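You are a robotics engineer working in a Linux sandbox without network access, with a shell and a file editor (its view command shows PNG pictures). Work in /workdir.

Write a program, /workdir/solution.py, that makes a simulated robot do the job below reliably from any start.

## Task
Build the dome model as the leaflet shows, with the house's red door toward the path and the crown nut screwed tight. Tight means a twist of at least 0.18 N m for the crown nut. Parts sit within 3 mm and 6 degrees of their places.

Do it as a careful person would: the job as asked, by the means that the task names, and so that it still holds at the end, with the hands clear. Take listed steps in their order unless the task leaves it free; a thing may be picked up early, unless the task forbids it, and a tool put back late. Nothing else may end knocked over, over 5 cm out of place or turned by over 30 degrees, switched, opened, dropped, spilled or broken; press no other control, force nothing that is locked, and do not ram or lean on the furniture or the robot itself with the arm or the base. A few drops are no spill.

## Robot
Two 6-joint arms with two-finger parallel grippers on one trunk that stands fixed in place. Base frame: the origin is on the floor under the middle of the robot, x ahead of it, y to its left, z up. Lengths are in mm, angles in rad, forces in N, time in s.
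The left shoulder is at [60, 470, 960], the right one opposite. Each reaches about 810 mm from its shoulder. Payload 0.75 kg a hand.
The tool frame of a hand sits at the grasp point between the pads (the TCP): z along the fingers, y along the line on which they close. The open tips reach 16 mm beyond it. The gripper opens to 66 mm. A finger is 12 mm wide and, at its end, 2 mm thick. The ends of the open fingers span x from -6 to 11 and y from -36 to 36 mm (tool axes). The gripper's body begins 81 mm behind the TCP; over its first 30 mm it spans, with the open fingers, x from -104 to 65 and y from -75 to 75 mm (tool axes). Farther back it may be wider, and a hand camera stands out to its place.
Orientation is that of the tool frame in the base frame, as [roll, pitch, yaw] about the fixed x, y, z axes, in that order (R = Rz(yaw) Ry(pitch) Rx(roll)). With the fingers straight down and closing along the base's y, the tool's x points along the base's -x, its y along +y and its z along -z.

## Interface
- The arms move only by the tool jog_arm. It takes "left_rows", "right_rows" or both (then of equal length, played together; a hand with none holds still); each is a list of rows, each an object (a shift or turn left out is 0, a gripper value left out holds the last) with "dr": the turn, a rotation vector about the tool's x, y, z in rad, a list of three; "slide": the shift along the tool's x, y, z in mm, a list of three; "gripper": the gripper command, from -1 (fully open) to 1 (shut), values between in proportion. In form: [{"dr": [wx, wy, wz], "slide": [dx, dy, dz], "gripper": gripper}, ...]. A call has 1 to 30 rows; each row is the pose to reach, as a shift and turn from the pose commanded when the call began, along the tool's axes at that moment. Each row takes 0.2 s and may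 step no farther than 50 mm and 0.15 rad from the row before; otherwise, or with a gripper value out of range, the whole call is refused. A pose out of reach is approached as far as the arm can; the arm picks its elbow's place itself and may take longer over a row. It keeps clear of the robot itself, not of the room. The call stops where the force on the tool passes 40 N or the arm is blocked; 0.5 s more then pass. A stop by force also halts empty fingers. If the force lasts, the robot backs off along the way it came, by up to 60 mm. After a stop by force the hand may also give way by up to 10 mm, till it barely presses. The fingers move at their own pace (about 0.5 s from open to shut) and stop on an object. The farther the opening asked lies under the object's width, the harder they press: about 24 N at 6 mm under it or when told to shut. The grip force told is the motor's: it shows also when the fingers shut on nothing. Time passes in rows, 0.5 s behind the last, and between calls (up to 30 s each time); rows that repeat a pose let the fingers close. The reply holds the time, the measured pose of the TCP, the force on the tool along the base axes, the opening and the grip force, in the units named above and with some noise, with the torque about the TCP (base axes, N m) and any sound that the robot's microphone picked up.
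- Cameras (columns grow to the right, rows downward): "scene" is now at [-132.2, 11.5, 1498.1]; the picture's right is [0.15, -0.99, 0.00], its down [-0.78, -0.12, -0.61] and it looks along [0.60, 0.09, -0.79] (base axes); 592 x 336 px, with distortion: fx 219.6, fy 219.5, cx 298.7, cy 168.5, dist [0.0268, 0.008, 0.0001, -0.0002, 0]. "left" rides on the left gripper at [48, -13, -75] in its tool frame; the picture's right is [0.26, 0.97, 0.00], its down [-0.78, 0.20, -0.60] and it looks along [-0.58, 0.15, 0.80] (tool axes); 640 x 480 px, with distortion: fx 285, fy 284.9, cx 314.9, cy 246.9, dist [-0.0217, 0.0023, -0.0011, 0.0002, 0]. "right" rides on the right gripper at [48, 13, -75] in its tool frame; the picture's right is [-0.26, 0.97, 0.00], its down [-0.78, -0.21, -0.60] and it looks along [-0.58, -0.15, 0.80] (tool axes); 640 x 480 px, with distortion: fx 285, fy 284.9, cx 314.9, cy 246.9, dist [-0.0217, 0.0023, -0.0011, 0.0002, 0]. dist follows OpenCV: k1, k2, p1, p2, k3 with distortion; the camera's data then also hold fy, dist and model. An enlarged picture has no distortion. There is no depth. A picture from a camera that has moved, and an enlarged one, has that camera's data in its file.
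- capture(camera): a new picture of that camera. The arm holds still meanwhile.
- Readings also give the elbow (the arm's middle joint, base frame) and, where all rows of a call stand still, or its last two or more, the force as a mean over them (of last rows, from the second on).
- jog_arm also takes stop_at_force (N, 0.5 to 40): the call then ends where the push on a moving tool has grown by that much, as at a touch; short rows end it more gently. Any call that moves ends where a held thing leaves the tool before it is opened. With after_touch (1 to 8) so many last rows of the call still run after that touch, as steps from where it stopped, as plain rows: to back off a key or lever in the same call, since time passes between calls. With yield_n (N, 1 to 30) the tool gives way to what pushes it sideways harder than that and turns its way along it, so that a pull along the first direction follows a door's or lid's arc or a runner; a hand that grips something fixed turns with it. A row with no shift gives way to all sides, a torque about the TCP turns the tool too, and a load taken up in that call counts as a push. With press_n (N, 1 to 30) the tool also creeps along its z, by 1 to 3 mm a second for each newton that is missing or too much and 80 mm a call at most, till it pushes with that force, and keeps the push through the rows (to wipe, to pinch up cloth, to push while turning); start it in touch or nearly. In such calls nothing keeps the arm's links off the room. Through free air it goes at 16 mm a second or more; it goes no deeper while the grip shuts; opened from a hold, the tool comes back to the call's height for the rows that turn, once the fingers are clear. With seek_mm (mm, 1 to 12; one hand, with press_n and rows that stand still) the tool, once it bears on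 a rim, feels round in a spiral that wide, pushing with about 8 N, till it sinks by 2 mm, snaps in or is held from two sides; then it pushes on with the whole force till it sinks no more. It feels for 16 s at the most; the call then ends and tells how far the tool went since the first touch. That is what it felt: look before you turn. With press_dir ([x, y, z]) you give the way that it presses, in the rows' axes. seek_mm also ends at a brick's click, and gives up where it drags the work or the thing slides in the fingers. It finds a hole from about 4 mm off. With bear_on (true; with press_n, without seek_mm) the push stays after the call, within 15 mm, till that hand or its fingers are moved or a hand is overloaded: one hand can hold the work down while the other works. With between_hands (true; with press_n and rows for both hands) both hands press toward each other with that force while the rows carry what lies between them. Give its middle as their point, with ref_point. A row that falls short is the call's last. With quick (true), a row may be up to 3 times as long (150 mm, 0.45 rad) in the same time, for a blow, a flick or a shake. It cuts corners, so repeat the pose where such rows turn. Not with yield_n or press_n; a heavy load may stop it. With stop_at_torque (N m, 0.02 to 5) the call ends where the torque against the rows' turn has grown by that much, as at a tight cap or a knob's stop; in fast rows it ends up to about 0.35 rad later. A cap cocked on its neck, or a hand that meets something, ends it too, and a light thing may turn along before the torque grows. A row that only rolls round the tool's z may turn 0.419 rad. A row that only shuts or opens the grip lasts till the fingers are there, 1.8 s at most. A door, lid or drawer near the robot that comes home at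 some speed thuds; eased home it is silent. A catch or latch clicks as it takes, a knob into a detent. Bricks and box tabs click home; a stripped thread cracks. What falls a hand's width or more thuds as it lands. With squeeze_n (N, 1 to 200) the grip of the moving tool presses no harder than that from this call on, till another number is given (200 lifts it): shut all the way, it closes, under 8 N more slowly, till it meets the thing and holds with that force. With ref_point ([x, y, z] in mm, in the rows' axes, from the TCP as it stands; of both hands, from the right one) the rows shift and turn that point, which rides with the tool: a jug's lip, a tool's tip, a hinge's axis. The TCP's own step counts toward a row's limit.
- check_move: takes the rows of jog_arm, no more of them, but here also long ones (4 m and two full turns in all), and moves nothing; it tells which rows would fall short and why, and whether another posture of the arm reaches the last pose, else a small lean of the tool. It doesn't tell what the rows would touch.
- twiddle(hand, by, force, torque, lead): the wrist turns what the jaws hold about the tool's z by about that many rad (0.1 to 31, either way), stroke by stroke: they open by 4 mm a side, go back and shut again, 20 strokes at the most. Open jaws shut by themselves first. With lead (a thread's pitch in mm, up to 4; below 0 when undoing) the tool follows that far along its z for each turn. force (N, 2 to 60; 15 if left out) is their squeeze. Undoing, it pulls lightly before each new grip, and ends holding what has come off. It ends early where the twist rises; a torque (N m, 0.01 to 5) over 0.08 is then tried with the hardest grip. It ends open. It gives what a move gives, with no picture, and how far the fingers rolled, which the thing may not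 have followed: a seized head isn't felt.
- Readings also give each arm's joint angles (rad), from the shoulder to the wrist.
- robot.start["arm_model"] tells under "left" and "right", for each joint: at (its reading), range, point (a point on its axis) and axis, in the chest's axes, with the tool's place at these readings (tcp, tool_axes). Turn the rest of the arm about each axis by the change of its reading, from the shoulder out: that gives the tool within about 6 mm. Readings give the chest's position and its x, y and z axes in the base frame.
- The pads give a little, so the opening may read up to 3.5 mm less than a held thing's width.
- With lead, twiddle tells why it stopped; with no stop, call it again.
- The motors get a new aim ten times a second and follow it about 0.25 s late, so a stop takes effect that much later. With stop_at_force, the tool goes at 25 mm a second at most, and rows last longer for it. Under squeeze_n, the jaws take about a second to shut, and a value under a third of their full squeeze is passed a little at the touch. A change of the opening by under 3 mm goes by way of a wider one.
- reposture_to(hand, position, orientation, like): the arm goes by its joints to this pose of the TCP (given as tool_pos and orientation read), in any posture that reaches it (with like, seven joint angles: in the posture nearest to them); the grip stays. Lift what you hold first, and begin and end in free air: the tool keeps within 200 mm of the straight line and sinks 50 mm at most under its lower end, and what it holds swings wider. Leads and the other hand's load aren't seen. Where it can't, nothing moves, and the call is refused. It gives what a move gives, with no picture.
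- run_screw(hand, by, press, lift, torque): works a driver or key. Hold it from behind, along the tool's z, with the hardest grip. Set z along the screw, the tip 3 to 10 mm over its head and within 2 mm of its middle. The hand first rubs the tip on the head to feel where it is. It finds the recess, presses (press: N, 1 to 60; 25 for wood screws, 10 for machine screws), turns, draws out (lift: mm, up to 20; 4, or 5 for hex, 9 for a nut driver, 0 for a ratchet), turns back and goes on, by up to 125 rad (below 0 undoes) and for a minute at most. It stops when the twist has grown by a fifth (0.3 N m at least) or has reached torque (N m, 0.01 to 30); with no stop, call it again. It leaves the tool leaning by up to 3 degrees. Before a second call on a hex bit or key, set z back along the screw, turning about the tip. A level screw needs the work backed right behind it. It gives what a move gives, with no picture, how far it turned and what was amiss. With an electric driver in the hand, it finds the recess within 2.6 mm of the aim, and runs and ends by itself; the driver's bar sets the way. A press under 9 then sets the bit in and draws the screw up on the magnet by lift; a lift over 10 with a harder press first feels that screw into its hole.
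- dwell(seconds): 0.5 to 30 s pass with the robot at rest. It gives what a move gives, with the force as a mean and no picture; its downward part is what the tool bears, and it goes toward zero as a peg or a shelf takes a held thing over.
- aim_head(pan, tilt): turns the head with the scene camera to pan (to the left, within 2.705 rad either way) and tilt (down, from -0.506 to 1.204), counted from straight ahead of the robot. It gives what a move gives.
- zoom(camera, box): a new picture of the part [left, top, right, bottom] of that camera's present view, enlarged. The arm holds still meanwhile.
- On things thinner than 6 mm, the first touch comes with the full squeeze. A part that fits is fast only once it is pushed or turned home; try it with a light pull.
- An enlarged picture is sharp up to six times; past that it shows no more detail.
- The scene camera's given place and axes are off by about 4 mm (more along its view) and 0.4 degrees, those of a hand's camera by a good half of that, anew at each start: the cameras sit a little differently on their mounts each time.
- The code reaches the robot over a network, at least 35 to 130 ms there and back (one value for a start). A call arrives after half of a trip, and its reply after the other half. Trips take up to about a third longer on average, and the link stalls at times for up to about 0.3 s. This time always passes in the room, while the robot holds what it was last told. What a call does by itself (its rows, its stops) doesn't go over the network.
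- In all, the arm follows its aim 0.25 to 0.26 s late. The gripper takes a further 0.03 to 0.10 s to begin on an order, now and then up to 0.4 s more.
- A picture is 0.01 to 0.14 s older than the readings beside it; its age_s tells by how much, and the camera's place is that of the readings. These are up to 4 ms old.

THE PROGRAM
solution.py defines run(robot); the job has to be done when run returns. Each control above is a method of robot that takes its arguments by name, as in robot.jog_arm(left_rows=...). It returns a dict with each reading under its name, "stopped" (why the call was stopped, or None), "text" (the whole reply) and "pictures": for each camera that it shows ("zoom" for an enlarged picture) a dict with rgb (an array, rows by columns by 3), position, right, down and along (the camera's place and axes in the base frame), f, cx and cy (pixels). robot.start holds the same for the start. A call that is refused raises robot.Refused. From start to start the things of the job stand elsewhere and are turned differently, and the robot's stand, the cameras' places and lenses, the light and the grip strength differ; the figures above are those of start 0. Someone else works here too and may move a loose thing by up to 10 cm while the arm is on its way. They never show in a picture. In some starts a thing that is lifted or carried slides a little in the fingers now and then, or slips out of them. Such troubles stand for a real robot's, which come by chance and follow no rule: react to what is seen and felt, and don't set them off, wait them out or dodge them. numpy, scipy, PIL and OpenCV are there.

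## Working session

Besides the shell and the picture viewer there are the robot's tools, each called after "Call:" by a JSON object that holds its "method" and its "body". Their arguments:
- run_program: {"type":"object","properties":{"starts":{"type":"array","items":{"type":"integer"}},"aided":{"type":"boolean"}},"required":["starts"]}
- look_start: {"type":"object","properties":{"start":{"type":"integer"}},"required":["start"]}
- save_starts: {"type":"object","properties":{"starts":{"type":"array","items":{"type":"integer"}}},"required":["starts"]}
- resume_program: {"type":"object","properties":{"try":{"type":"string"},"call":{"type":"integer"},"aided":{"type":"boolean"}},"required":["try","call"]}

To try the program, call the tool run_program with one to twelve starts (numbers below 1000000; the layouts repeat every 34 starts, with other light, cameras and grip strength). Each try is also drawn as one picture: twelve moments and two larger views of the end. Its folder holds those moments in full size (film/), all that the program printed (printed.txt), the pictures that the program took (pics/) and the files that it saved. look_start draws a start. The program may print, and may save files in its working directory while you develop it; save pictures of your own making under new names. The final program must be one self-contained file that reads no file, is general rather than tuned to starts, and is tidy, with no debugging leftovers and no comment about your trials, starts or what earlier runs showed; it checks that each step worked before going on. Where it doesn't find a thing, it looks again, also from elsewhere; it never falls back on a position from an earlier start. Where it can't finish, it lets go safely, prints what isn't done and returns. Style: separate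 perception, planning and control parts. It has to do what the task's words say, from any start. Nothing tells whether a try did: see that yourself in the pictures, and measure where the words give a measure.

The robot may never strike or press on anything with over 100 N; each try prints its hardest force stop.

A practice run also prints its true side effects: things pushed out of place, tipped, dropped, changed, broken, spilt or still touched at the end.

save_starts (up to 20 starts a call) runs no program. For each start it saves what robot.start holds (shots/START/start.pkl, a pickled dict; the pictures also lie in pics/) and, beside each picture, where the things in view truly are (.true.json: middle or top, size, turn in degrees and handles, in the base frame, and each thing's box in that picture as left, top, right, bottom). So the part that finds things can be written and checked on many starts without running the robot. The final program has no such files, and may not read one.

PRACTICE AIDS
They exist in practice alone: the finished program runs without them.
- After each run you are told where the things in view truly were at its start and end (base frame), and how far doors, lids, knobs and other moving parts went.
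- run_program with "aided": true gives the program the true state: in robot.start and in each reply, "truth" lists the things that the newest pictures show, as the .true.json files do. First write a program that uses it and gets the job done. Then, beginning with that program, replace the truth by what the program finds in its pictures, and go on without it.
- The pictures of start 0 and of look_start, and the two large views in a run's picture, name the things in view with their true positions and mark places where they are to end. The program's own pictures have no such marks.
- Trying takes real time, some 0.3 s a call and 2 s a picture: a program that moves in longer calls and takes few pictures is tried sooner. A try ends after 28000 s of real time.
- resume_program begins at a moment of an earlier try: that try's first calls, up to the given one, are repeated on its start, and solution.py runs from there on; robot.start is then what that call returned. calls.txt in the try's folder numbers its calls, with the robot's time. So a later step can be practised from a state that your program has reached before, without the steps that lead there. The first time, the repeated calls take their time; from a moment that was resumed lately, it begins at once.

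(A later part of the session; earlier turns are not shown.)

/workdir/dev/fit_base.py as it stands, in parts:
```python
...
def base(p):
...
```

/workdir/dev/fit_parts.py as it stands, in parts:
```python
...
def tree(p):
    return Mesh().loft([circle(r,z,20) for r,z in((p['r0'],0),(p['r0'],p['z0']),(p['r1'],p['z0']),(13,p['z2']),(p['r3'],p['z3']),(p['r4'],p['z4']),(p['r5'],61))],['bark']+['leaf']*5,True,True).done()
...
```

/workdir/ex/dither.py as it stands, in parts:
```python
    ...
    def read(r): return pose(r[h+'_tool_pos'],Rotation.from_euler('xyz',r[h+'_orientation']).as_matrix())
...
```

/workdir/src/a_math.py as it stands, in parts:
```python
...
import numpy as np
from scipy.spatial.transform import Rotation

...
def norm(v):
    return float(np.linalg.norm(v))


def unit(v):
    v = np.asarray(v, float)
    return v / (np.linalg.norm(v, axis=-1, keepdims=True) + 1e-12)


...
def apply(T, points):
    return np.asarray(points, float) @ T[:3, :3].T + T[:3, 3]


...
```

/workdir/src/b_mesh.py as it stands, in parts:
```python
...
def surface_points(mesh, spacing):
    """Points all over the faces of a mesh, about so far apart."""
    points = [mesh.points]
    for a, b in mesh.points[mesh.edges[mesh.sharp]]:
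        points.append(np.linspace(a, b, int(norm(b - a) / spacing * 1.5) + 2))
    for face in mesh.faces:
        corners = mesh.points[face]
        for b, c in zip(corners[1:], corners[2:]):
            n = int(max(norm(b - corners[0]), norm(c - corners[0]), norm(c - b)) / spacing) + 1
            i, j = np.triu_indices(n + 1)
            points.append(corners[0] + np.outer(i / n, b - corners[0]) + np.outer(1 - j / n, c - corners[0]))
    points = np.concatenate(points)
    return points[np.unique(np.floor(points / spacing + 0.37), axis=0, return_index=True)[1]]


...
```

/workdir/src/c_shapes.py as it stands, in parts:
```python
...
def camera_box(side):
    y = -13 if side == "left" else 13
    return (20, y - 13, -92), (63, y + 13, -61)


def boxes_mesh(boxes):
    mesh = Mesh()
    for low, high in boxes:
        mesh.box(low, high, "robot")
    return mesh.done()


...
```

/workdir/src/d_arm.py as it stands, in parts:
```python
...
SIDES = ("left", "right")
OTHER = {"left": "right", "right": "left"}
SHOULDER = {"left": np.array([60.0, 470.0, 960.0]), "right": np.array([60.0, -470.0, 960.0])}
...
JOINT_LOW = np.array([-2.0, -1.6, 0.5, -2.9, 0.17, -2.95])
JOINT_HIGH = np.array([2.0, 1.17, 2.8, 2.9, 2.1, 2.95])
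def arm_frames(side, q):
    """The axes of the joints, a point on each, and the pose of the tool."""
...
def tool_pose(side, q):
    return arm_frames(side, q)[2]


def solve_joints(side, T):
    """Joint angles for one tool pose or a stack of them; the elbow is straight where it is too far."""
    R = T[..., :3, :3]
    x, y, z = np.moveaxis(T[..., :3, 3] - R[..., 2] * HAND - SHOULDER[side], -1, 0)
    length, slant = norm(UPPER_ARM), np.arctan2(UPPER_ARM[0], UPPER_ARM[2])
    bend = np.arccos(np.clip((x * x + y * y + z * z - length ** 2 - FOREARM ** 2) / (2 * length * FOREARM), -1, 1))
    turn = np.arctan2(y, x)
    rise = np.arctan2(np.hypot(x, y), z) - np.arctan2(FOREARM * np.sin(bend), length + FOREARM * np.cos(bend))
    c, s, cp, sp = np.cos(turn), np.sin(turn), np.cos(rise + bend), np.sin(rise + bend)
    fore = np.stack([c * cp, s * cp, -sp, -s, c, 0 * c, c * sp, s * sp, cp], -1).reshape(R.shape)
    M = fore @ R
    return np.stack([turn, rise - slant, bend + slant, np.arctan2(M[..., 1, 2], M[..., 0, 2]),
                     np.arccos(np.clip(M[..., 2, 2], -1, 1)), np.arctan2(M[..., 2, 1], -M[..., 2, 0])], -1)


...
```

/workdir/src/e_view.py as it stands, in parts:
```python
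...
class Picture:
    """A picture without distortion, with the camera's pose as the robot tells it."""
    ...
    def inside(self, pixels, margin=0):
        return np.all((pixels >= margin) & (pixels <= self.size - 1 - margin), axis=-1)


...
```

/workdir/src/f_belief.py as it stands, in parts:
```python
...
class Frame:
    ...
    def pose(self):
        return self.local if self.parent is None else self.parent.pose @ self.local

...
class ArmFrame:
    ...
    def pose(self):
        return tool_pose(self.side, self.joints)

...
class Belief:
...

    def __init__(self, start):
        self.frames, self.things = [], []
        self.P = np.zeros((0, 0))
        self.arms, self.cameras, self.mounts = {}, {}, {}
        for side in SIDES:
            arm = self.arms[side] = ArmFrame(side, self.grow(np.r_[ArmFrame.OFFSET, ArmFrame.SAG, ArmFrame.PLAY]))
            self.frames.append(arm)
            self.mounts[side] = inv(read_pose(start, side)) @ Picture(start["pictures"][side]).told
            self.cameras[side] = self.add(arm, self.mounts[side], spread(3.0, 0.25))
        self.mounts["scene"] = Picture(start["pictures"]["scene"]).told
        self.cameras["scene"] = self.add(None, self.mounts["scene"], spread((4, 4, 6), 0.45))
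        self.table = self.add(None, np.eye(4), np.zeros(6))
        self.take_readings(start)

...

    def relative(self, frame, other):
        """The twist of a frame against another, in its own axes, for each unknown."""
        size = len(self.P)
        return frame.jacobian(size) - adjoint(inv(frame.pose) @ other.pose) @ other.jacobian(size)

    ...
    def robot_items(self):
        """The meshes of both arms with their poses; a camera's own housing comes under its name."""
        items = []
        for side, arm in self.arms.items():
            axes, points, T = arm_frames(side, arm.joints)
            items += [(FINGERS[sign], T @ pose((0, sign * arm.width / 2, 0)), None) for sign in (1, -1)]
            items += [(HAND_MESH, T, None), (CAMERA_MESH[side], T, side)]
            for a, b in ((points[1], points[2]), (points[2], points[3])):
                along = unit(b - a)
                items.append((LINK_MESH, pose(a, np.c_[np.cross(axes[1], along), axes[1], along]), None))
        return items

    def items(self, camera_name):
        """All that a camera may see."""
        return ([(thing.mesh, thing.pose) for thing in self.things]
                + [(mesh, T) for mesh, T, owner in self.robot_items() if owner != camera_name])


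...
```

View /workdir/start0/pics/000_scene.png

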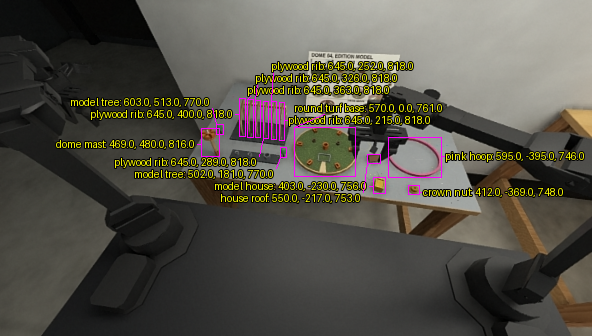

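```bash
cd /workdir && cut -c1-120 runs/012_start8/printed.txt | sed -n 1,135p
```

```text
start      [-2.  -1.  -7.5] [ 0.65  9.39  0.92  3.41  9.56 -1.29] [ 0.02 -1.22 -0.33  0.03  0.21  0.04]
nil        [-2.1 -1.  -7.8] [ 0.78  9.35  2.01  3.17  8.53 -0.91] [ 0.04 -0.88 -0.13  0.02  0.23  0.01]
nil        [-2.2 -1.1 -8.6] [ 0.78  9.45  4.55  2.8   5.92 -0.38] [-0.1  -0.82 -0.07  0.05  0.26  0.06]
nil        [-2.2 -1.1 -8.8] [ 0.78  9.63  4.92  2.73  5.39 -0.27] [-0.01 -0.62  0.07  0.04  0.32  0.04]
nil        [-2.2 -1.1 -9.1] [ 0.78  9.89  5.46  2.62  4.59 -0.11] [-0.14 -0.92 -0.11  0.04  0.26  0.07]
nil        [-2.  -1.2 -9.1] [ 0.27 11.37  2.03  3.97  8.38 -1.69] [-0.24 -0.63  0.05 -0.01  0.29  0.04]
nil        [-2.  -1.2 -9.3] [ 1.   11.85  1.84  0.69  8.71  1.24] [-0.12 -0.76  0.    0.02  0.31  0.04]
nil        [-2.  -1.2 -9.6] [ 1.   12.11  2.38  0.58  7.91  1.4 ] [-0.2  -0.7   0.   -0.03  0.27  0.03]
nil        [-2.  -1.5 -9.7] [ 0.15 11.73  3.04  2.99  8.2  -2.65] [-0.12 -0.88 -0.06 -0.03  0.26  0.01]
j0 0.0     [-2.  -1.5 -9.9] [ 0.15 11.91  3.4   2.92  7.67 -2.54] [ 0.07 -0.65  0.06  0.06  0.28  0.03]
j0 0.7     [ -2.   -1.5 -10. ] [ 0.15 11.99  3.59  2.88  7.4  -2.49] [-0.05 -0.34  0.17  0.05  0.28  0.06]
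j0 1.4     [ -2.   -1.5 -10.2] [ 0.29 12.85  2.34  2.44  8.91 -1.27] [-0.13 -0.55  0.14  0.03  0.32  0.05]
j0 2.1     [ -2.1  -1.7 -10.6] [ 0.16 12.31  4.68  2.29  7.11 -1.09] [ 0.07 -0.75 -0.51  0.03 -0.15  0.03]
j0 2.8     [ -2.2  -1.7 -10.8] [ 0.29 12.2   5.57  2.09  6.36 -0.75] [-0.01 -0.71 -0.62  0.04 -0.22  0.06]
j0 3.5     [ -2.2  -1.8 -11.1] [ 0.16 12.17  6.65  2.04  5.31 -0.72] [-0.17 -0.52 -0.56  0.04 -0.2   0.07]
j0 4.2     [ -2.3  -1.3 -11. ] [ 1.69 13.57  3.77 -1.57  7.5   2.92] [-0.11 -0.56 -0.14  0.09  0.1   0.09]
j0 4.9     [ -2.2  -1.4 -11.1] [ 1.42 13.66  3.95 -1.42  7.2   2.62] [-0.38 -0.65  0.01 -0.02  0.27  0.04]
j0 5.6     [ -2.4  -1.1 -11.4] [ 2.08 14.22  3.94 -1.98  6.74  3.63] [-0.28 -1.06 -1.19 -0.08 -0.49  0.03]
j0 6.3     [ -2.6  -0.8 -11.8] [ 2.74 14.87  4.12 -2.59  6.01  4.69] [-0.11 -0.83 -0.81  0.02 -0.35  0.04]
j0 7.0     [ -3.8   0.  -12. ] [ 5.39 13.89  6.59 -4.75  4.93  8.58] [-0.26 -0.46 -0.24 -0.02 -0.01  0.03]
j0 7.7     [ -3.9   0.1 -12.2] [ 5.66 14.07  6.94 -5.02  4.44  9.05] [-0.1  -0.75 -0.67  0.   -0.24  0.04]
j0 8.4     [ -4.    0.1 -12.5] [ 5.79 14.05  8.   -5.27  3.43  9.45] [-0.11 -0.73 -0.68  0.01 -0.28  0.03]
j0 7.4     [ -4.   -0.1 -12.5] [ 5.53 13.46  9.07 -5.15  2.92  9.2 ] [-0.25 -0.75 -0.66 -0.02 -0.25  0.05]
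j0 6.3     [ -4.1  -0.1 -12.6] [ 6.4  13.58  9.21 -8.52  3.32 12.31] [-0.04 -0.22  0.05  0.02  0.11  0.03]
j0 5.2     [ -4.1  -0.1 -12.8] [ 5.51 14.59  7.3  -4.2   5.45  6.76] [-0.05 -0.81 -0.98 -0.05 -0.44  0.03]
j0 4.2     [ -4.1  -0.2 -12.9] [ 4.98 14.21  8.34 -2.44  4.43  3.48] [-0.01 -0.13  0.58 -0.02  0.5  -0.03]
j0 3.1     [ -4.2   0.  -13. ] [ 4.98 14.42  8.29 -1.    3.98  0.81] [ 0.13  0.41  1.36  0.05  0.91 -0.02]
j0 2.1     [ -4.1   0.  -13. ] [ 4.85 14.71  7.76 -0.87  4.2   0.58] [0.07 0.21 1.28 0.05 0.9  0.  ]
j0 1.1     [ -3.5  -0.3 -13.2] [ 3.65 15.77  6.52  0.03  4.21 -1.07] [ 0.11 -0.06  0.54 -0.01  0.47 -0.01]
j0 0.0     [ -3.1  -0.8 -13.3] [ 2.46 15.56  7.25  0.83  3.53 -2.58] [-0.04 -0.28  0.35 -0.02  0.42 -0.01]
j0 -1.1    [ -2.7  -1.  -13.1] [ 1.67 15.96  5.82  1.56  4.42 -3.86] [ 0.12 -0.01  0.58  0.03  0.41 -0.01]
j0 -2.1    [ -2.3  -1.4 -13.1] [ 0.61 15.96  5.83  2.33  4.28 -5.29] [ 0.28 -0.36  0.18  0.06  0.31  0.  ]
j0 -3.1    [ -1.8  -2.  -13.3] [-0.95 17.03  3.82  4.3   6.92 -8.08] [ 0.13 -0.23  0.11 -0.05  0.25 -0.03]
j0 -4.2    [ -0.3  -2.7 -14.4] [-3.45 15.73 12.91  2.4  -8.87 -0.48] [ 0.34 -0.7  -1.26 -0.01 -0.68 -0.03]
j0 -5.2    [ -0.2  -3.  -14.5] [-3.99 15.24 14.14  2.69 -9.68 -1.05] [ 0.07 -0.02  0.25  0.01  0.23  0.01]
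j0 -6.3    [  0.1  -3.2 -14.6] [-4.24 15.8  13.46  1.4  -9.32  1.3 ] [ 0.24 -0.02  0.29 -0.    0.25 -0.05]
j0 -7.4    [  1.2  -4.4 -14.7] [-7.4  16.8  11.23  4.66 -6.61 -3.77] [ 0.15 -0.47 -0.71 -0.05 -0.32 -0.01]
j0 -4.2    [  0.8  -4.6 -15.3] [-6.94 15.68 15.32  3.14 -9.35 -1.18] [ 0.31 -0.94 -1.59  0.02 -0.87  0.  ]
j0 0.0     [  0.3  -4.8 -14.7] [-7.09 16.48  9.59  6.8   1.19 -5.22] [-0.02  0.37  1.18  0.    0.74 -0.02]
j2 0.0     [  0.4  -4.7 -14.6] [-7.09 16.97  8.35  6.9   1.93 -5.37] [-0.06  0.51  1.75  0.02  1.14 -0.02]
j2 1.6     [  0.2  -4.5 -15.4] [-7.37 17.37 10.35  9.75 -1.03 -7.36] [ 0.07 -0.54 -0.98 -0.07 -0.5  -0.02]
j2 3.2     [  0.1  -4.6 -15.7] [-6.56 17.39 11.34  6.04 -1.38 -3.98] [-0.2  -0.74 -1.24 -0.08 -0.64  0.01]
j2 4.8     [ -0.8  -4.9 -17.9] [-6.29 16.94 18.94  7.03 -6.76 -5.43] [-0.16 -0.89 -1.6  -0.1  -0.87  0.  ]
j2 6.4     [ -0.9  -4.9 -18.1] [-6.16 16.84 19.81  6.83 -7.5  -5.1 ] [ 0.05 -0.64 -1.32 -0.01 -0.74  0.06]
j2 8.0     [ -1.7  -5.3 -20.1] [-4.34 17.6  24.17  0.34 -8.41  1.53] [-0.22 -0.43 -0.69 -0.02 -0.45  0.05]
j2 9.6     [ -1.8  -5.3 -20.1] [-4.6  17.15 25.01  1.95 -9.1  -1.48] [-0.06 -0.69 -1.32 -0.03 -0.75  0.02]
j2 11.2    [ -2.6  -6.5 -21. ] [-5.17 16.43 26.85  3.32 -3.27 -2.86] [-0.11  0.23  0.27 -0.04  0.08 -0.02]
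j2 12.8    [ -2.7  -6.4 -21. ] [-4.91 16.43 26.86  3.13 -3.23 -2.5 ] [ 0.04  0.57  0.53  0.01  0.16 -0.03]
j2 14.4    [ -2.7  -6.3 -21. ] [-4.77 16.71 26.33  3.07 -2.98 -2.37] [-0.05 -0.63 -1.29 -0.05 -0.73  0.02]
j2 16.0    [ -2.7  -6.3 -21.1] [-4.77 16.81 26.5   3.03 -3.24 -2.32] [-0.05 -0.73 -1.36 -0.06 -0.75 -0.02]
j2 17.6    [ -3.6  -7.1 -23.2] [-4.8  15.73 34.58  3.04 -7.25  0.03] [ 0.09 -0.56 -1.64  0.02 -1.02  0.04]
j2 19.2    [ -5.2  -8.4 -26.7] [ -4.33  15.16  45.16   1.93 -10.02  -3.78] [ 0.07 -0.19 -0.84 -0.02 -0.67  0.01]
j2 16.8    [ -5.2  -8.1 -26.2] [-3.69 16.75 39.82  1.4  -4.07 -4.96] [-0.06  1.17  1.67  0.    0.84 -0.03]
j2 14.4    [ -5.1  -8.  -25.8] [-4.31 15.49 41.46  3.83 -6.96 -7.15] [-0.25  0.98  1.6   0.01  1.   -0.02]
j2 12.0    [ -3.8  -6.5 -22. ] [-3.99 15.55 30.81  3.96 -3.44 -6.27] [-0.07  1.    1.77  0.05  0.98  0.  ]
j2 9.6     [ -3.1  -6.4 -20.5] [-4.28 15.41 26.65  2.64 -0.88 -4.31] [-0.27  0.98  1.9   0.03  1.09  0.02]
j2 7.2     [ -2.4  -5.6 -19.6] [-4.01 15.93 24.42  1.48 -4.08 -0.85] [-0.26  0.28  0.34 -0.    0.26  0.02]
j2 4.8     [ -2.8  -5.1 -19.4] [-2.33 15.02 26.13 -1.94 -6.32  3.08] [-0.35  0.91  1.33  0.03  0.74  0.04]
j2 2.4     [ -2.6  -5.  -19.2] [-2.46 15.7  24.22 -1.66 -5.11  2.64] [-0.26  0.81  1.05  0.06  0.48  0.05]
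j2 0.0     [ -2.3  -4.6 -17.2] [-2.33 15.82 17.14 -0.75  1.78  1.39] [-0.17  1.14  1.82  0.05  0.98  0.  ]
j2 -2.4    [ -1.3  -3.9 -16.4] [-3.51 16.68 14.66  2.53 -2.35 -0.37] [-0.23  0.06 -0.07  0.02 -0.01  0.04]
j2 -4.8    [ -1.3  -3.6 -15.8] [-3.05 16.41 13.47  2.05 -1.81  0.21] [-0.36  1.06  1.86  0.04  1.07  0.03]
j2 -7.2    [ -0.8  -3.  -13.9] [-2.4  16.89  6.85  0.26  2.71  3.07] [-0.47  1.11  1.97  0.06  1.12  0.07]
j2 -9.6    [ -0.5  -1.6 -14.3] [ -2.16  16.27  12.7    2.57 -12.35  -1.99] [ 0.06 -0.52 -1.42 -0.07 -0.88 -0.01]
j2 -12.0   [ -0.6  -1.5 -14.3] [ -2.3   16.1   13.     4.17 -12.78  -4.9 ] [-0.12  0.59  0.56 -0.08  0.17 -0.07]
j2 -14.4   [ -0.1  -1.5 -12.7] [-3.07 17.27  4.66  6.46 -3.84 -7.88] [-0.15  1.23  1.88 -0.03  1.01 -0.03]
j2 -16.8   [ -0.2  -1.3 -11.4] [-2.57 15.23  4.71  5.66 -3.73 -7.09] [-0.17  1.01  1.72 -0.01  0.93 -0.02]
j2 -9.6    [ -0.6  -1.3 -13.3] [ -2.44  15.6   10.5    6.22 -10.1   -8.44] [ 0.16 -0.49 -1.52 -0.03 -0.97  0.  ]
j2 0.0     [ -1.5  -2.4 -15.2] [-2.37 15.86 13.92  5.33 -6.44 -7.4 ] [ 0.16 -0.69 -1.4  -0.09 -0.87 -0.04]
j1 0.0     [ -1.6  -2.5 -15.4] [-2.37 15.46 15.32  5.19 -7.45 -7.2 ] [ 0.04 -0.52 -1.39 -0.09 -0.91 -0.03]
j1 3.0     [ -1.6  -2.5 -16.1] [-2.37 16.12 16.52  4.93 -9.28 -6.83] [ 0.1  -1.21 -1.77 -0.05 -0.92  0.  ]
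j1 6.0     [ -2.   -3.  -16.6] [-2.72 16.28 16.45  6.57 -5.54 -8.3 ] [ 0.1   0.37  1.2   0.02  0.78 -0.03]
j1 9.0     [ -1.8  -2.6 -16.5] [-2.35 16.77 15.95  5.6  -7.42 -7.29] [ 0.1  -0.98 -0.59 -0.05 -0.06 -0.03]
j1 12.0    [ -1.7  -2.6 -16.6] [-2.48 17.16 15.59  5.69 -7.46 -7.46] [ 0.08 -0.86 -0.09  0.01  0.28 -0.01]
j1 15.0    [ -2.4  -3.5 -21.9] [-2.7  24.79 15.36  6.34 -2.73 -9.12] [-0.28  0.5   2.17  0.04  1.48 -0.01]
j1 18.0    [ -2.   -3.1 -22.9] [-2.81 29.26  9.87  7.24  0.21 -9.96] [-0.5  -0.07  1.11 -0.02  0.99  0.03]
j1 21.0    [ -1.8  -2.8 -23.3] [ -3.19  28.49  14.11   8.41  -7.64 -10.74] [-0.03 -1.28 -1.1   0.02 -0.37  0.04]
j1 24.0    [ -2.1  -3.3 -25.9] [ -3.11  28.89  22.3    5.87 -15.92  -9.73] [ 0.01 -1.25 -1.2   0.   -0.46  0.03]
j1 27.0    [ -3.8  -3.5 -29. ] [ -2.49  32.55  22.22  11.53  -9.22 -14.64] [-0.11  0.13  1.59 -0.03  1.22 -0.03]
j1 30.0    [ -3.3  -4.  -30.8] [-2.79 36.63 19.82  8.12 -7.18 -3.82] [-0.45  0.39  2.09  0.03  1.44  0.02]
j1 33.0    [ -3.   -4.8 -32.5] [-2.31 40.11 17.84  0.93 -3.32 -3.34] [-0.34  0.59  2.37  0.09  1.59  0.04]
j1 36.0    [ -3.   -4.9 -34. ] [-2.61 43.13 16.37  1.98 -1.98 -4.21] [-0.47  0.15  1.95  0.04  1.52  0.05]
j1 31.5    [ -2.7  -5.  -33.2] [-2.77 43.03 13.81  1.11  0.88 -4.01] [-0.24  0.72  2.22  0.02  1.43 -0.03]
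j1 27.0    [ -3.   -4.  -33.1] [-2.32 44.44 10.82  5.71  1.67 -4.44] [-0.14 -0.2   0.07 -0.05  0.2   0.01]
j1 22.5    [ -2.2  -3.6 -32.6] [-2.64 43.26 13.79  3.94 -7.06 -4.08] [ 0.26 -0.09 -0.41  0.09 -0.38  0.02]
j1 18.0    [ -1.9  -3.5 -32.4] [-2.79 43.05 14.2   3.31 -9.21 -3.73] [ 0.12  0.13 -1.   -0.02 -0.75 -0.  ]
j1 13.5    [ -2.2  -3.9 -32.6] [-3.09 42.97 13.96  4.63 -6.04 -4.98] [ 0.2   0.63 -0.87  0.01 -0.99 -0.01]
j1 9.0     [ -2.8  -5.3 -33.7] [ -3.13  39.37  24.07   0.01 -10.79  -2.8 ] [ 0.31  0.49 -2.    0.06 -1.64  0.03]
j1 4.5     [ -3.   -5.8 -33. ] [-3.33 38.49 22.21  0.24 -4.95 -3.45] [ 0.3   1.61 -0.19  0.1  -0.74  0.02]
j1 0.0     [ -2.6  -4.7 -29. ] [-2.23 33.37 21.09 -1.58 -7.52  1.64] [ 0.17  1.26 -0.87  0.04 -1.01  0.02]
j1 -4.5    [ -2.8  -5.2 -28.1] [-2.63 30.44 23.39 -1.2  -6.95  0.97] [-0.04  1.86  0.24 -0.02 -0.48 -0.04]
j1 -9.0    [ -2.1  -4.5 -25. ] [-3.02 27.61 20.11  0.57 -7.27 -1.18] [ 0.27  1.04 -1.05  0.09 -1.09  0.01]
j1 -13.5   [ -1.9  -4.4 -23. ] [-2.96 26.59 15.12  0.66 -1.18 -0.97] [ 0.07  2.07  0.94  0.11 -0.01  0.03]
j1 -18.0   [ -1.3  -3.7 -18.4] [-3.02 20.44 13.91  1.2  -3.09 -0.4 ] [ 0.04  0.93 -1.3   0.02 -1.24  0.03]
j1 -22.5   [ -1.2  -3.9 -15.7] [-2.79 15.47 15.23 -1.34 -3.03  2.91] [ 0.26  1.39 -0.72  0.05 -1.1   0.02]
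j1 -27.0   [ -1.5  -4.2 -10.6] [ -3.23   2.27  25.91  -0.65 -11.98   3.5 ] [ 0.19  0.53 -2.05  0.01 -1.69  0.02]
j1 -31.5   [ -1.8  -4.6 -10.5] [-2.8   2.17 24.62 -2.42 -7.13  4.96] [-0.16  2.01  0.79  0.05 -0.11  0.  ]
j1 -18.0   [-2.1 -3.4 -9.9] [ -2.94   0.97  26.26   4.98 -13.08  -7.03] [ 0.18  0.01 -1.36 -0.04 -1.   -0.01]
j1 0.0     [ -2.   -3.2 -10.4] [ -2.44   0.67  29.64   2.32 -18.83  -3.57] [ 0.18 -1.11 -0.85 -0.03 -0.23 -0.  ]
j4 0.0     [ -2.   -3.2 -10.8] [ -2.55   2.17  27.53   3.21 -16.3   -4.36] [ 0.27 -1.1  -0.51  0.01  0.01 -0.02]
j4 0.7     [ -2.   -3.6 -11.3] [ -3.08   1.48  30.49   3.29 -18.62  -4.63] [ 0.08 -1.13 -1.12 -0.09 -0.42 -0.04]
j4 1.4     [ -2.   -3.6 -11.5] [ -3.08   1.67  30.83   3.21 -19.15  -4.52] [-0.03 -0.53  0.57  0.03  0.62  0.01]
j4 2.1     [ -2.   -3.6 -11.6] [ -3.34   2.24  29.75   4.6  -17.86  -6.62] [-0.02  0.18  1.32 -0.01  0.9  -0.06]
j4 2.8     [ -3.2  -3.6 -12.5] [-2.22  4.74 24.93  7.11 -6.65 -6.03] [ 0.04  0.45  2.24  0.02  1.51 -0.06]
j4 3.5     [ -3.1  -3.6 -12.5] [-2.35  5.03 24.4   7.24 -6.43 -6.25] [ 0.02  0.64  2.27  0.06  1.5  -0.02]
j4 4.2     [ -3.   -3.5 -12.4] [-2.35  5.52 23.17  7.34 -5.7  -6.4 ] [-0.03  0.39  1.99 -0.01  1.37 -0.04]
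j4 4.9     [ -2.9  -3.5 -12.4] [-2.48  5.81 22.64  7.47 -5.48 -6.62] [-0.13  0.32  1.75 -0.03  1.21 -0.03]
j4 5.6     [ -2.9  -3.5 -12.6] [-2.48  5.99 22.99  7.4  -6.01 -6.52] [-0.12 -0.49  0.03 -0.08  0.18 -0.03]
j4 6.3     [ -2.8  -3.6 -12.7] [-2.75  6.09 23.17  7.56 -6.31 -6.83] [ 0.11 -0.57 -0.03 -0.03  0.15 -0.04]
j4 7.0     [ -2.8  -3.6 -12.8] [-2.75  6.18 23.34  7.52 -6.57 -6.78] [ 0.05 -0.36  0.09  0.    0.19 -0.01]
j4 7.7     [ -3.   -4.9 -13. ] [-3.1   7.88 17.63  5.48  7.14 -8.59] [-0.18  0.71  2.27  0.12  1.47  0.05]
j4 8.4     [ -2.9  -4.8 -12.9] [-3.1   8.37 16.39  5.58  7.88 -8.74] [-0.33  0.61  2.06  0.05  1.36  0.01]
j4 7.4     [ -2.8  -4.8 -12.9] [-2.75  7.64 18.46  3.1   4.91 -6.57] [-0.39  0.24  1.69  0.02  1.17  0.03]
j4 6.3     [ -2.7  -4.7 -12.8] [-2.75  8.13 17.22  3.21  5.65 -6.72] [-0.25  0.41  1.66  0.06  1.13  0.03]
j4 5.2     [ -2.5  -4.4 -12.8] [-2.62  9.59 14.57  3.27  6.85 -6.77] [-0.46  0.63  2.37  0.05  1.6   0.04]
j4 4.2     [ -2.4  -4.3 -12.8] [-2.62 10.17 13.51  3.34  7.32 -6.87] [-0.09  0.05  1.38  0.11  0.98  0.05]
j4 3.1     [ -1.9  -3.3 -12.6] [-3.03  9.68 16.29  6.36 -2.77 -9.06] [ 0.18 -0.99 -1.32 -0.04 -0.64 -0.03]
j4 2.1     [ -2.   -3.3 -12.9] [-2.9   9.66 17.34  6.11 -3.78 -8.68] [ 0.08 -0.81 -1.21 -0.07 -0.6  -0.02]
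j4 1.1     [ -2.   -3.3 -13.4] [-2.9  10.12 18.22  5.93 -5.1  -8.42] [ 0.19 -0.81 -1.34 -0.11 -0.72 -0.09]
j4 0.0     [ -2.   -3.3 -13.5] [-2.5  10.38 18.09  4.13 -4.9  -5.11] [ 0.13 -0.61 -0.73 -0.05 -0.31 -0.06]
j4 -1.1    [ -2.1  -3.3 -13.7] [-2.37 10.27 18.97  3.92 -5.64 -4.78] [-0.12 -0.35 -0.37 -0.05 -0.18 -0.  ]
j4 -2.1    [ -2.2  -3.3 -13.8] [-2.24 10.07 19.68  3.75 -6.13 -4.5 ] [ 0.02 -0.25 -0.27 -0.05 -0.13 -0.03]
j4 -3.1    [ -2.2  -3.3 -13.8] [-2.35 11.23 16.83  4.77 -2.53 -5.49] [-0.32  0.67  2.1  -0.02  1.35 -0.02]
j4 -4.2    [ -2.2  -3.3 -13.8] [-2.35 11.23 16.83  4.77 -2.53 -5.49] [-0.28  0.54  1.48 -0.07  0.9  -0.03]
j4 -5.2    [ -2.2  -3.3 -13.8] [-2.35 11.23 16.83  4.77 -2.53 -5.49] [-0.1   0.5   1.72  0.01  1.16 -0.06]
j4 -6.3    [ -0.9  -2.8 -13.3] [-2.41 12.22 15.92  0.09 -8.98  0.32] [ 0.08 -0.74 -0.77  0.02 -0.27  0.03]
j4 -7.4    [ -0.9  -2.8 -13.5] [-2.81 12.24 16.57  1.8  -9.98 -2.84] [-0.21 -0.54 -0.34  0.   -0.07  0.06]
j4 -4.2    [ -1.   -2.8 -13.6] [ -2.68  12.04  17.27   1.62 -10.46  -2.55] [-0.09 -0.62 -0.95 -0.01 -0.46  0.04]
j4 0.0     [ -2.1  -3.5 -14.2] [-1.7  10.54 20.2  -0.27 -6.39 -0.26] [-0.13  0.56  1.47  0.01  0.88 -0.02]
```

```bash
cd /workdir && tail -42 runs/009_start8/solution.py | cut -c1-220; cut -c1-150 runs/009_start8/printed.txt | sed -n 1,70p
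```

```text
            w=logr(R0.T@R)
            if np.linalg.norm(w)>2.4: break
            rows.append(dict(slide=list(R0.T@(p-p0)),dr=list(w))); m+=1
            if grip is not None: rows[-1]['gripper']=grip
        r=s.call('jog_arm',**{h+'_rows':rows}); s.cmd[h]=P[m-1]; P=P[m:]
        if r['stopped']: print('STOP',r['stopped']); return r
    return r
Ex.gotoq=gotoq
def zoom_at(s,cam,c,p,half):
    u,z=proj(c,p); a=max(half*c['f']/z,c['rgb'].shape[0]/12); H,W=c['rgb'].shape[:2]; b=a*W/H
    u=np.clip(u,[b,a],[W-b,H-a])
    return s.call('zoom',camera=cam,box=[int(u[0]-b),int(u[1]-a),int(u[0]+b),int(u[1]+a)])
Ex.zoom_at=zoom_at
def run(robot):
    e=Ex(robot); rng=np.random.default_rng(0); D=[]
    def rep(h,q):
        p,R=fk(h,q); r=e.call('reposture_to',hand=h,position=list(p),orientation=list(Rot.from_matrix(R).as_euler('xyz')))
        e.cmd[h]=(p,R); return r
    def step(h,q,n=1,tag=''):
        p0,R0=e.cmd[h]; p,R=fk(h,q)
        rows=[dict(slide=list(R0.T@(p-p0)*(i+1)/n),dr=list(logr(R0.T@R)*(i+1)/n)) for i in range(n)]
        r=e.call('jog_arm',**{h+'_rows':rows}); e.cmd[h]=(p,R); D.append((tag,h,q.copy(),*e.pose(h),np.array(r[h+'_contact_force']),np.array(r[h+'_ft_torque']),q_of(r,h)))
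    h='right'; q=ik(h,np.array([530,-30,930.]),tool_R(0.6,0.6))
    r=rep(h,q); print(r['text'])
    for j,amp,s in ((0,12,0.5),(1,32,1.),(2,26,1.)):
        c=q.copy(); c[j]-=0.03; step(h,c,2,'pre')
        for k in range(14): c[j]+=0.0005; step(h,c,1,f'a{j}') if 0 else None
        c=q.copy(); step(h,c,2,f'up{j}')
        for k in range(16): c[j]+=0.0005; step(h,c,1,f'up{j}')
        for k in range(14): c[j]-=0.003 if j else 0.001; step(h,c,1,f'dn{j}')
        for k in range(12): c[j]-=0.0005; step(h,c,1,f'dn{j}')
    for h,sg in(('right',-1),('left',1)):
      n=0
      while n<14:
        P=np.array([rng.uniform(330,600),sg*rng.uniform(50,550),rng.uniform(980,1050)])
        q=ik(h,P,tool_R(rng.uniform(-1.5,1.5),rng.uniform(0,1),rng.uniform(-2.5,2.5)))
        if q is None or q[4]<0.3: continue
        n+=1
        e.gotoq(h,q-0.05); step(h,q,3,'U'); e.gotoq(h,q+0.05); step(h,q,3,'D')
      e.gotoq(h,ik(h,np.array([300,sg*550,1080.]),tool_R(0,0)))
    pickle.dump(D,open('D.pkl','wb'))
    e.save()
clock: 1.7
left_tool_pos: [403.7, 355.1, 1014.7]
left_orientation: [3.136, -0.012, 3.14]
left_contact_force: [0.7, -0.4, 0.7]
left_ft_torque: [-0.07, 0.08, 0.04]
left_width: 66.0
left_grip_force: 0.2
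left_joint angles: [0.323, 0.03, 0.0, 1.686, -0.002, 1.44, 0.321]
left_elbow: [125.0, 448.0, 1257.9]
right_tool_pos: [528.0, -30.9, 923.5]
right_orientation: [-3.142, 0.581, -2.543]
right_contact_force: [-0.1, 1.0, 2.7]
right_ft_torque: [-0.04, 0.12, -0.06]
right_width: 66.0
right_grip_force: 0.1
right_joint angles: [0.785, 0.703, 0.0, 1.066, -0.143, 0.803, 0.255]
right_elbow: [229.0, -301.0, 1149.9]
chest position: [0.2, 0.0, 959.9]
chest axes: [[1.0, 0.0, 0.0], [0.0, 1.0, 0.0], [0.0, 0.0, 1.0]]
head pan, tilt: [0.305, 0.881]
```

```bash
cd /workdir && python3 - <<'P'
import pickle,glob,json
log=pickle.load(open('runs/007_start8/log.pkl','rb'))
for l in log[:14]: print(l[0], {k:v for k,v in l[1].items() if 'rows' not in k}, repr(l[2].get('text',''))[:200])
for f in sorted(glob.glob('runs/007_start8/pics/*.json'))[:9]:
    d=json.load(open(f)); print(f, {k:d[k] for k in d if k not in('right','down','along','position')})
import numpy as np
for s in range(20):
    st=pickle.load(open(f'shots/{s}/start.pkl','rb')); print(s,st['left_tool_pos'],st['right_tool_pos'],st['head pan, tilt'],st['chest position'],np.round(st['pictures']['scene']['position']))
print(st.keys())
P
head -20 runs/007_start8/calls.txt | cut -c1-200; tail -5 runs/011_start8/printed.txt | cut -c1-300
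```

```text
jog_arm {} "clock: 3.0\nleft_tool_pos: [403.7, 355.0, 1014.7]\nleft_orientation: [3.136, -0.012, 3.14]\nleft_contact_force: [0.7, -0.4, 0.7]\nleft_ft_torque: [-0.06, 0.07, 0.04]\nleft_width: 66.0\nleft_grip_forc
jog_arm {} "clock: 5.6\nleft_tool_pos: [403.7, 355.0, 1014.7]\nleft_orientation: [3.136, -0.012, 3.14]\nleft_contact_force: [-0.1, -0.4, 0.2]\nleft_ft_torque: [-0.03, 0.08, 0.04]\nleft_width: 66.0\nleft_grip_for
dwell {'seconds': 0.5} 'clock: 6.7\nleft_tool_pos: [403.7, 355.0, 1014.7]\nleft_orientation: [3.136, -0.012, 3.14]\nleft_contact_force: [0.7, -0.3, 0.5]\nleft_mean force: [0.68, 0.07, 0.52]\nleft_ft_torque: [-0.04, 0.09, -0
capture {'camera': 'right'} 'taken'
zoom {'camera': 'right', 'box': [222, 90, 407, 229]} '3.43 times; it has an f, cx and cy of its own'
jog_arm {} "clock: 9.5\nleft_tool_pos: [403.7, 355.0, 1014.7]\nleft_orientation: [3.135, -0.012, 3.14]\nleft_contact_force: [-0.1, 0.5, 1.0]\nleft_ft_torque: [-0.03, 0.05, 0.01]\nleft_width: 66.0\nleft_grip_forc
dwell {'seconds': 0.5} 'clock: 10.6\nleft_tool_pos: [403.7, 355.0, 1014.7]\nleft_orientation: [3.135, -0.012, 3.14]\nleft_contact_force: [0.4, 0.5, -0.2]\nleft_mean force: [0.45, 0.21, 0.03]\nleft_ft_torque: [-0.01, 0.09, 0
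capture {'camera': 'right'} 'taken'
zoom {'camera': 'right', 'box': [233, 92, 411, 225]} '3.57 times; it has an f, cx and cy of its own'
jog_arm {} "clock: 12.8\nleft_tool_pos: [403.7, 354.9, 1014.7]\nleft_orientation: [3.135, -0.012, 3.14]\nleft_contact_force: [0.3, -0.4, 0.6]\nleft_ft_torque: [-0.03, 0.06, 0.0]\nleft_width: 66.0\nleft_grip_forc
dwell {'seconds': 0.5} 'clock: 13.9\nleft_tool_pos: [403.7, 354.9, 1014.7]\nleft_orientation: [3.135, -0.012, 3.14]\nleft_contact_force: [0.1, 0.3, -0.2]\nleft_mean force: [0.7, -0.05, 0.24]\nleft_ft_torque: [-0.02, 0.09, -
capture {'camera': 'right'} 'taken'
zoom {'camera': 'right', 'box': [232, 88, 412, 223]} '3.53 times; it has an f, cx and cy of its own'
jog_arm {} "clock: 16.5\nleft_tool_pos: [403.7, 354.9, 1014.7]\nleft_orientation: [3.135, -0.012, 3.14]\nleft_contact_force: [-0.1, 0.3, 0.0]\nleft_ft_torque: [-0.01, 0.03, 0.02]\nleft_width: 66.0\nleft_grip_for
runs/007_start8/pics/000_left.json {'f': 285.0, 'cx': 314.9, 'cy': 246.9, 'fy': 284.9, 'dist': [-0.0217, 0.0023, -0.0011, 0.0002, 0], 'model': 'radial', 'age_s': 0.039}
runs/007_start8/pics/000_right.json {'f': 285.0, 'cx': 314.9, 'cy': 246.9, 'fy': 284.9, 'dist': [-0.0217, 0.0023, -0.0011, 0.0002, 0], 'model': 'radial', 'age_s': 0.019}
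runs/007_start8/pics/000_scene.json {'f': 200.4, 'cx': 298.7, 'cy': 168.5, 'fy': 200.3, 'dist': [0.0268, 0.008, 0.0001, -0.0002, 0], 'model': 'radial', 'age_s': 0.022}
runs/007_start8/pics/005_right.json {'f': 285.0, 'cx': 314.9, 'cy': 246.9, 'fy': 284.9, 'dist': [-0.0217, 0.0023, -0.0011, 0.0002, 0], 'model': 'radial', 'age_s': 0.021}
runs/007_start8/pics/006_zoom.json {'f': 976.7, 'cx': 321.3, 'cy': 541.4, 'age_s': 0.021}
runs/007_start8/pics/009_right.json {'f': 285.0, 'cx': 314.9, 'cy': 246.9, 'fy': 284.9, 'dist': [-0.0217, 0.0023, -0.0011, 0.0002, 0], 'model': 'radial', 'age_s': 0.043}
runs/007_start8/pics/011_zoom.json {'f': 1017.4, 'cx': 294.4, 'cy': 557.5, 'age_s': 0.043}
runs/007_start8/pics/014_right.json {'f': 285.0, 'cx': 314.9, 'cy': 246.9, 'fy': 284.9, 'dist': [-0.0217, 0.0023, -0.0011, 0.0002, 0], 'model': 'radial', 'age_s': 0.032}
runs/007_start8/pics/015_zoom.json {'f': 1004.7, 'cx': 294.7, 'cy': 564.1, 'age_s': 0.042}
0 [303.6, 738.9, 1041.2] [329.2, -127.0, 999.6] [0.152, 0.913] [-0.0, -0.0, 960.0] [-132.   12. 1498.]
1 [317.1, 726.5, 1063.1] [336.9, -102.3, 1009.3] [-0.068, 0.909] [-0.2, 0.1, 959.9] [-131.   -5. 1498.]
2 [409.8, 371.4, 1046.5] [347.0, -57.6, 962.6] [0.017, 0.712] [-0.0, -0.1, 959.9] [-122.    2. 1514.]
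3 [318.4, 724.5, 1043.2] [338.3, -98.7, 1000.3] [0.091, 0.84] [-0.1, -0.1, 959.9] [-128.    7. 1504.]
4 [290.7, 748.2, 1015.7] [331.6, -120.1, 1006.1] [-0.127, 0.787] [0.0, 0.1, 960.0] [-126.  -10. 1508.]
5 [313.3, 730.4, 1058.9] [276.9, -79.6, 1059.1] [0.014, 0.705] [-0.1, -0.0, 960.1] [-1.210e+02  1.000e+00  1.515e+03]
6 [277.3, 759.4, 988.2] [273.3, -91.3, 1056.9] [-0.148, 0.885] [0.1, -0.1, 960.1] [-131.  -11. 1500.]
7 [277.0, 759.0, 1042.9] [349.4, -46.8, 991.2] [0.222, 0.789] [-0.0, -0.0, 960.0] [-127.   18. 1508.]
8 [403.7, 354.9, 1014.7] [350.2, -28.7, 962.7] [0.305, 0.881] [0.2, 0.0, 959.9] [-133.   23. 1500.]
9 [329.7, 709.4, 956.2] [312.4, -165.2, 1075.0] [-0.175, 1.018] [0.0, -0.1, 960.0] [-139.  -12. 1490.]
10 [356.2, 218.4, 1045.3] [341.4, -85.2, 1012.4] [0.161, 0.798] [-0.0, -0.1, 960.0] [-126.   13. 1507.]
11 [288.5, 751.9, 1052.8] [348.1, -57.7, 1023.1] [0.124, 0.902] [0.1, 0.2, 960.1] [-132.    9. 1499.]
12 [355.1, 219.5, 1021.6] [274.8, -87.8, 1074.2] [-0.028, 1.014] [0.1, 0.0, 960.2] [-138.   -2. 1491.]
13 [315.8, 158.3, 1060.5] [279.0, -72.1, 1041.1] [0.222, 0.929] [-0.1, -0.0, 960.1] [-134.   16. 1497.]
14 [434.0, 323.4, 1019.2] [349.1, -48.0, 1000.5] [0.274, 0.759] [0.0, 0.0, 960.0] [-127.   23. 1510.]
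15 [329.0, 711.4, 984.7] [259.5, -126.6, 1072.7] [0.003, 0.977] [0.2, 0.1, 960.1] [-135.    0. 1493.]
16 [311.6, 279.2, 1085.6] [346.1, -61.5, 962.8] [0.15, 0.848] [-0.1, 0.0, 960.0] [-129.   12. 1503.]
17 [429.0, 292.7, 1015.3] [337.3, -101.8, 999.2] [-0.037, 0.962] [-0.1, -0.1, 960.1] [-134.   -3. 1494.]
18 [415.0, 260.5, 1022.0] [321.8, -143.5, 1050.2] [0.026, 1.052] [0.2, 0.1, 960.2] [-140.    2. 1488.]
19 [378.9, 175.6, 1005.6] [316.6, -155.4, 1060.4] [0.056, 1.007] [0.2, -0.1, 960.0] [-137.    4. 1491.]
dict_keys(['stopped', 'text', 'clock', 'left_tool_pos', 'left_orientation', 'left_contact_force', 'left_ft_torque', 'left_width', 'left_grip_force', 'left_joint angles', 'left_elbow', 'right_tool_pos', 'right_orientation', 'right_contact_force', 'right_ft_torque', 'right_width', 'right_grip_force', 'right_joint angles', 'right_elbow', 'chest position', 'chest axes', 'head pan, tilt', 'pictures', 'arm_model'])
1 3.0 s jog_arm
2 5.6 s jog_arm
3 6.7 s dwell
4 6.8 s capture
5 6.9 s zoom
6 9.5 s jog_arm
7 10.6 s dwell
8 10.7 s capture
9 10.8 s zoom
10 12.8 s jog_arm
11 13.9 s dwell
12 13.9 s capture
13 14.1 s zoom
14 16.5 s jog_arm
15 17.6 s dwell
16 17.7 s capture
17 17.8 s zoom
18 21.2 s jog_arm
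19 22.3 s dwell
20 22.3 s capture
           ~~~~~~~~~~~~^^
Refused: row 2 steps farther than a row can; nothing moved
```

```bash
cd /workdir && sed -i 's/^from scipy.spatial.transform import Rotation/from scipy.spatial import ConvexHull, cKDTree\nfrom scipy.spatial.transform import Rotation/' src/a_math.py && cat > src/h_space.py <<'EOF'
# =============================================================================
# Planning: free space and paths
# =============================================================================

class Solids:
    """Convex solids, each given by its corners."""

    def __init__(self, corner_sets):
        hulls = [np.unique(ConvexHull(corners).equations.round(5), axis=0) for corners in corner_sets]
        self.planes, self.firsts = np.concatenate(hulls), np.cumsum([0] + [len(h) for h in hulls[:-1]])
        self.corners = np.concatenate(corner_sets)
        self.middle, self.half = (self.corners.max(0) + self.corners.min(0)) / 2, np.ptp(self.corners, axis=0) / 2

    def gap(self, points, most):
        """Distance to the nearest of the points, up to most; below zero if one is inside."""
        near = np.abs(points - self.middle) < self.half + most
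        points = points[near[:, 0] & near[:, 1] & near[:, 2]]
        if not len(points):
            return most
        heights = self.planes[:, :3] @ points.T + self.planes[:, 3:]
        return min(most, np.maximum.reduceat(heights, self.firsts).min())


def box_corners(low, high):
    return np.array(list(itertools.product(*zip(low, high))), float)


FINGER_SOLIDS = Solids([FINGERS[1].points[:24], FINGERS[1].points[20:]])
BODY_SOLIDS = {side: Solids([box_corners(*box) for box in HAND_BOXES + (camera_box(side),)]) for side in SIDES}
FINGER_CLOUD = surface_points(FINGERS[1], 7.0)
BODY_CLOUD = {side: surface_points(boxes_mesh(HAND_BOXES + (camera_box(side),)), 14.0) for side in SIDES}
LINK_CLOUD = surface_points(LINK_MESH, 22.0)
BODY_MARGIN, LINK_RADIUS = 4.0, 50.0


def hand_gap(side, points, width, most):
    """Clearance of a hand to points in its tool's frame."""
    folded = points.copy()
    folded[:, 1] = np.abs(folded[:, 1]) - width / 2
    return min(FINGER_SOLIDS.gap(folded, most), BODY_SOLIDS[side].gap(points, most + BODY_MARGIN) - BODY_MARGIN)


def both_fingers(points, width):
    points = points + (0, width / 2, 0)
    return np.concatenate([points, points * (1, -1, 1)])


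def hand_cloud(side, width):
    return np.concatenate([both_fingers(FINGER_CLOUD, width), BODY_CLOUD[side]])


def arm_cloud(side, q, width):
    clouds = [apply(T, LINK_CLOUD) for T in link_poses(side, q)]
    return np.concatenate(clouds + [apply(tool_pose(side, q), hand_cloud(side, width))])


def segment_gaps(points, a, b):
    """Distances of points to a straight line between a and b."""
    share = np.clip((points - a) @ (b - a) / ((b - a) @ (b - a)), 0, 1)
    return np.linalg.norm(points - a - share[:, None] * (b - a), axis=1)


class Space:
    """All that one arm has to keep clear of. The other arm counts at its joints, if these are given."""

    MOST = 60.0

    def __init__(self, belief, side, other_joints=None, skip=()):
        self.side, other = side, belief.arms[OTHER[side]]
        self.table, self.base = belief.table.pose[2, 3], belief.base.pose[:3, 3]
        things = [thing for thing in belief.things if thing not in skip and thing.parent not in belief.arms.values()]
        clouds = [apply(thing.pose, thing.shape.cloud) for thing in things]
        if other_joints is not None:
            clouds.append(arm_cloud(other.side, other_joints, other.width))
            T = tool_pose(other.side, other_joints)
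            clouds += [apply(T @ thing.local, thing.shape.cloud) for thing in belief.held(other) if thing not in skip]
        points = np.concatenate(clouds)
        self.points = points[points[:, 2] > self.table + 1]
        self.sparse = thinned(self.points, 20.0)
        self.tree = cKDTree(self.points)

    def floor(self, points):
        """Height of what is not modelled: the table, the robot's own deck and the things behind the model."""
        x, y = points[:, 0], points[:, 1]
        return np.maximum.reduce([
            np.full(len(x), self.table),
            np.minimum(850, 850 + 4 * (190 - x)),
            np.minimum(1010, 1010 + 4 * (100 - np.hypot(x - 60, np.abs(y) - 470))),
            np.minimum(self.table + 280, self.table + 4 * (x - self.base[0] - 215))])

    def height(self, points):
        return float((points[:, 2] - self.floor(points)).min())

    def hand_gap(self, T, width, most=MOST):
        local = (self.points - T[:3, 3]) @ T[:3, :3]
        return min(hand_gap(self.side, local, width, most),
                   self.height(apply(T, both_fingers(FINGER_SOLIDS.corners, width))),
                   self.height(apply(T, BODY_SOLIDS[self.side].corners)) - BODY_MARGIN)

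    def load_gap(self, points, most=MOST):
        return min(most, self.height(points), self.tree.query(points, distance_upper_bound=most)[0].min() - 4)

    def arm_gap(self, q, width, load=None, most=MOST):
        """Clearance of a whole arm; load is a cloud of points in its tool's frame."""
        _, points, T = arm_frames(self.side, q)
        elbow, wrist = points[2], points[3]
        links = min(segment_gaps(self.sparse, elbow, wrist).min(), self.height(np.array([elbow, wrist])))
        gap = min(links - LINK_RADIUS, self.hand_gap(T, width, most))
        if load is not None:
            load = apply(T, load)
            own = min(segment_gaps(load, elbow, wrist).min(), segment_gaps(load, points[1], elbow).min())
            gap = min(gap, own - LINK_RADIUS, self.load_gap(load, most))
        return gap


class PathFinder:
    """Finds a path in joint space. Near its ends it may come as close to things as the ends are."""

    SCALE = np.array([550.0, 550.0, 450.0, 170.0, 220.0, 130.0])

    def __init__(self, space, start, goal, width, load=None):
        self.space, self.ends, self.width, self.load = space, (start, goal), width, load
        self.end_gaps = [space.arm_gap(q, width, load) for q in self.ends]
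        self.random, self.margin = np.random.default_rng(1), 0.0

    def distance(self, a, b):
        return np.linalg.norm((a - b) * self.SCALE, axis=-1)

    def slack(self, q):
        needed = min([self.margin] + [gap - 3 + 0.12 * self.distance(q, end)
                                      for end, gap in zip(self.ends, self.end_gaps)])
        return self.space.arm_gap(q, self.width, self.load, max(needed, 0) + 30) - needed

    def free_share(self, a, b):
        """How much of the straight way from a to b is free."""
        length, gone, free = self.distance(a, b) + 1e-6, 0.0, 0.0
        while True:
            slack = self.slack(a + (b - a) * gone / length)
            if slack < 0:
                return free / length
            if gone >= length:
                return 1.0
            free, gone = gone, min(length, gone + 8 + 0.7 * slack)

    def is_free(self, path):
        return all(self.free_share(a, b) == 1 for a, b in zip(path, path[1:]))

    def raised(self, q, height):
        """The same posture with the upper arm swung up by about so much."""
        reach = norm(tool_pose(self.space.side, q)[:2, 3] - SHOULDER[self.space.side][:2])
        return np.clip(q - np.eye(6)[1] * height / max(reach, 250), JOINT_LOW, JOINT_HIGH)

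    def over_the_top(self):
        start, goal = self.ends
        for up, down in sorted(itertools.product((0, 60, 130, 220), repeat=2), key=sum):
            path = [start, self.raised(start, up), self.raised(goal, down), goal]
            if self.is_free(path):
                return path
        return None

    def by_trees(self, tries):
        """Grows a tree from each end till they meet."""
        trees = [([end], [-1]) for end in self.ends]
        low = np.maximum(np.minimum(*self.ends) - (0.5, 0.8, 0.6, 1, 0.8, 1), JOINT_LOW)
        high = np.minimum(np.maximum(*self.ends) + (0.5, 0.1, 0.6, 1, 0.8, 1), JOINT_HIGH)
        for turn in range(tries):
            aim = self.random.uniform(low, high)
            for nodes, parents in (trees[turn % 2], trees[1 - turn % 2]):
                nearest = int(np.argmin(self.distance(np.array(nodes), aim)))
                share = self.free_share(nodes[nearest], aim)
                if share == 0:
                    break
                aim = nodes[nearest] + (aim - nodes[nearest]) * share
                nodes.append(aim)
                parents.append(nearest)
            else:
                if share == 1:
                    return self.branch(*trees[0])[::-1] + self.branch(*trees[1])[1:]
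        return None

    @staticmethod
    def branch(nodes, parents):
        chain = [len(nodes) - 1]
        while chain[-1]:
            chain.append(parents[chain[-1]])
        return [nodes[i] for i in chain]

    def shortened(self, path):
        for _ in range(40 if len(path) > 2 else 0):
            i, j = np.sort(self.random.choice(len(path) - 1, 2, replace=False))
            a, b = (path[k] + (path[k + 1] - path[k]) * self.random.random() for k in (i, j))
            if self.free_share(a, b) == 1:
                path = path[:i + 1] + [a, b] + path[j + 1:]
        return path

    def find(self):
        for self.margin in (45.0, 28.0):
            path = self.over_the_top()
            if path:
                return path
        for self.margin in (35.0, 20.0):
            path = self.by_trees(250)
            if path:
                return self.shortened(path)
        return None
EOF
python3 - <<'P'
import re
p='/workdir/src/b_mesh.py'; s=open(p).read()
s=s.replace('''    points = np.concatenate(points)
    return points[np.unique(np.floor(points / spacing + 0.37), axis=0, return_index=True)[1]]
''','''    return thinned(np.concatenate(points), spacing)


def thinned(points, spacing):
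    """The first of the points in each cell of a grid."""
    cells = np.floor(points / spacing + 0.37) @ (1.0, 1e4, 1e8)
    return points[np.unique(cells, return_index=True)[1]]
''')
open(p,'w').write(s)
p='/workdir/src/d_arm.py'; s=open(p).read()
s=s.replace('''def solve_joints(''','''def link_poses(side, q):
    """Poses of the upper arm and the forearm, with z along them."""
    axes, points, _ = arm_frames(side, q)
    return [pose(a, np.c_[np.cross(axes[1], unit(b - a)), axes[1], unit(b - a)])
            for a, b in ((points[1], points[2]), (points[2], points[3]))]


def solve_joints(''')
open(p,'w').write(s)
p='/workdir/src/f_belief.py'; s=open(p).read()
s=s.replace('''            axes, points, T = arm_frames(side, arm.joints)
''','''            T = arm.pose
''').replace('''            for a, b in ((points[1], points[2]), (points[2], points[3])):
                along = unit(b - a)
                items.append((LINK_MESH, pose(a, np.c_[np.cross(axes[1], along), axes[1], along]), None))
''','''            items += [(LINK_MESH, link, None) for link in link_poses(side, arm.joints)]
''').replace('''    def __init__(self, start):
        self.frames, self.things = [], []
''','''    def __init__(self, start, scene):
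        self.frames, self.things, self.base = [], [], None
''').replace('''Picture(start["pictures"]["scene"]).told''','scene.told').replace('''    def relative(self, frame, other):''','''    def held(self, arm):
        return [thing for thing in self.things if thing.parent is arm]

    def relative(self, frame, other):''')
open(p,'w').write(s)
P
```

```text
(no output)
```

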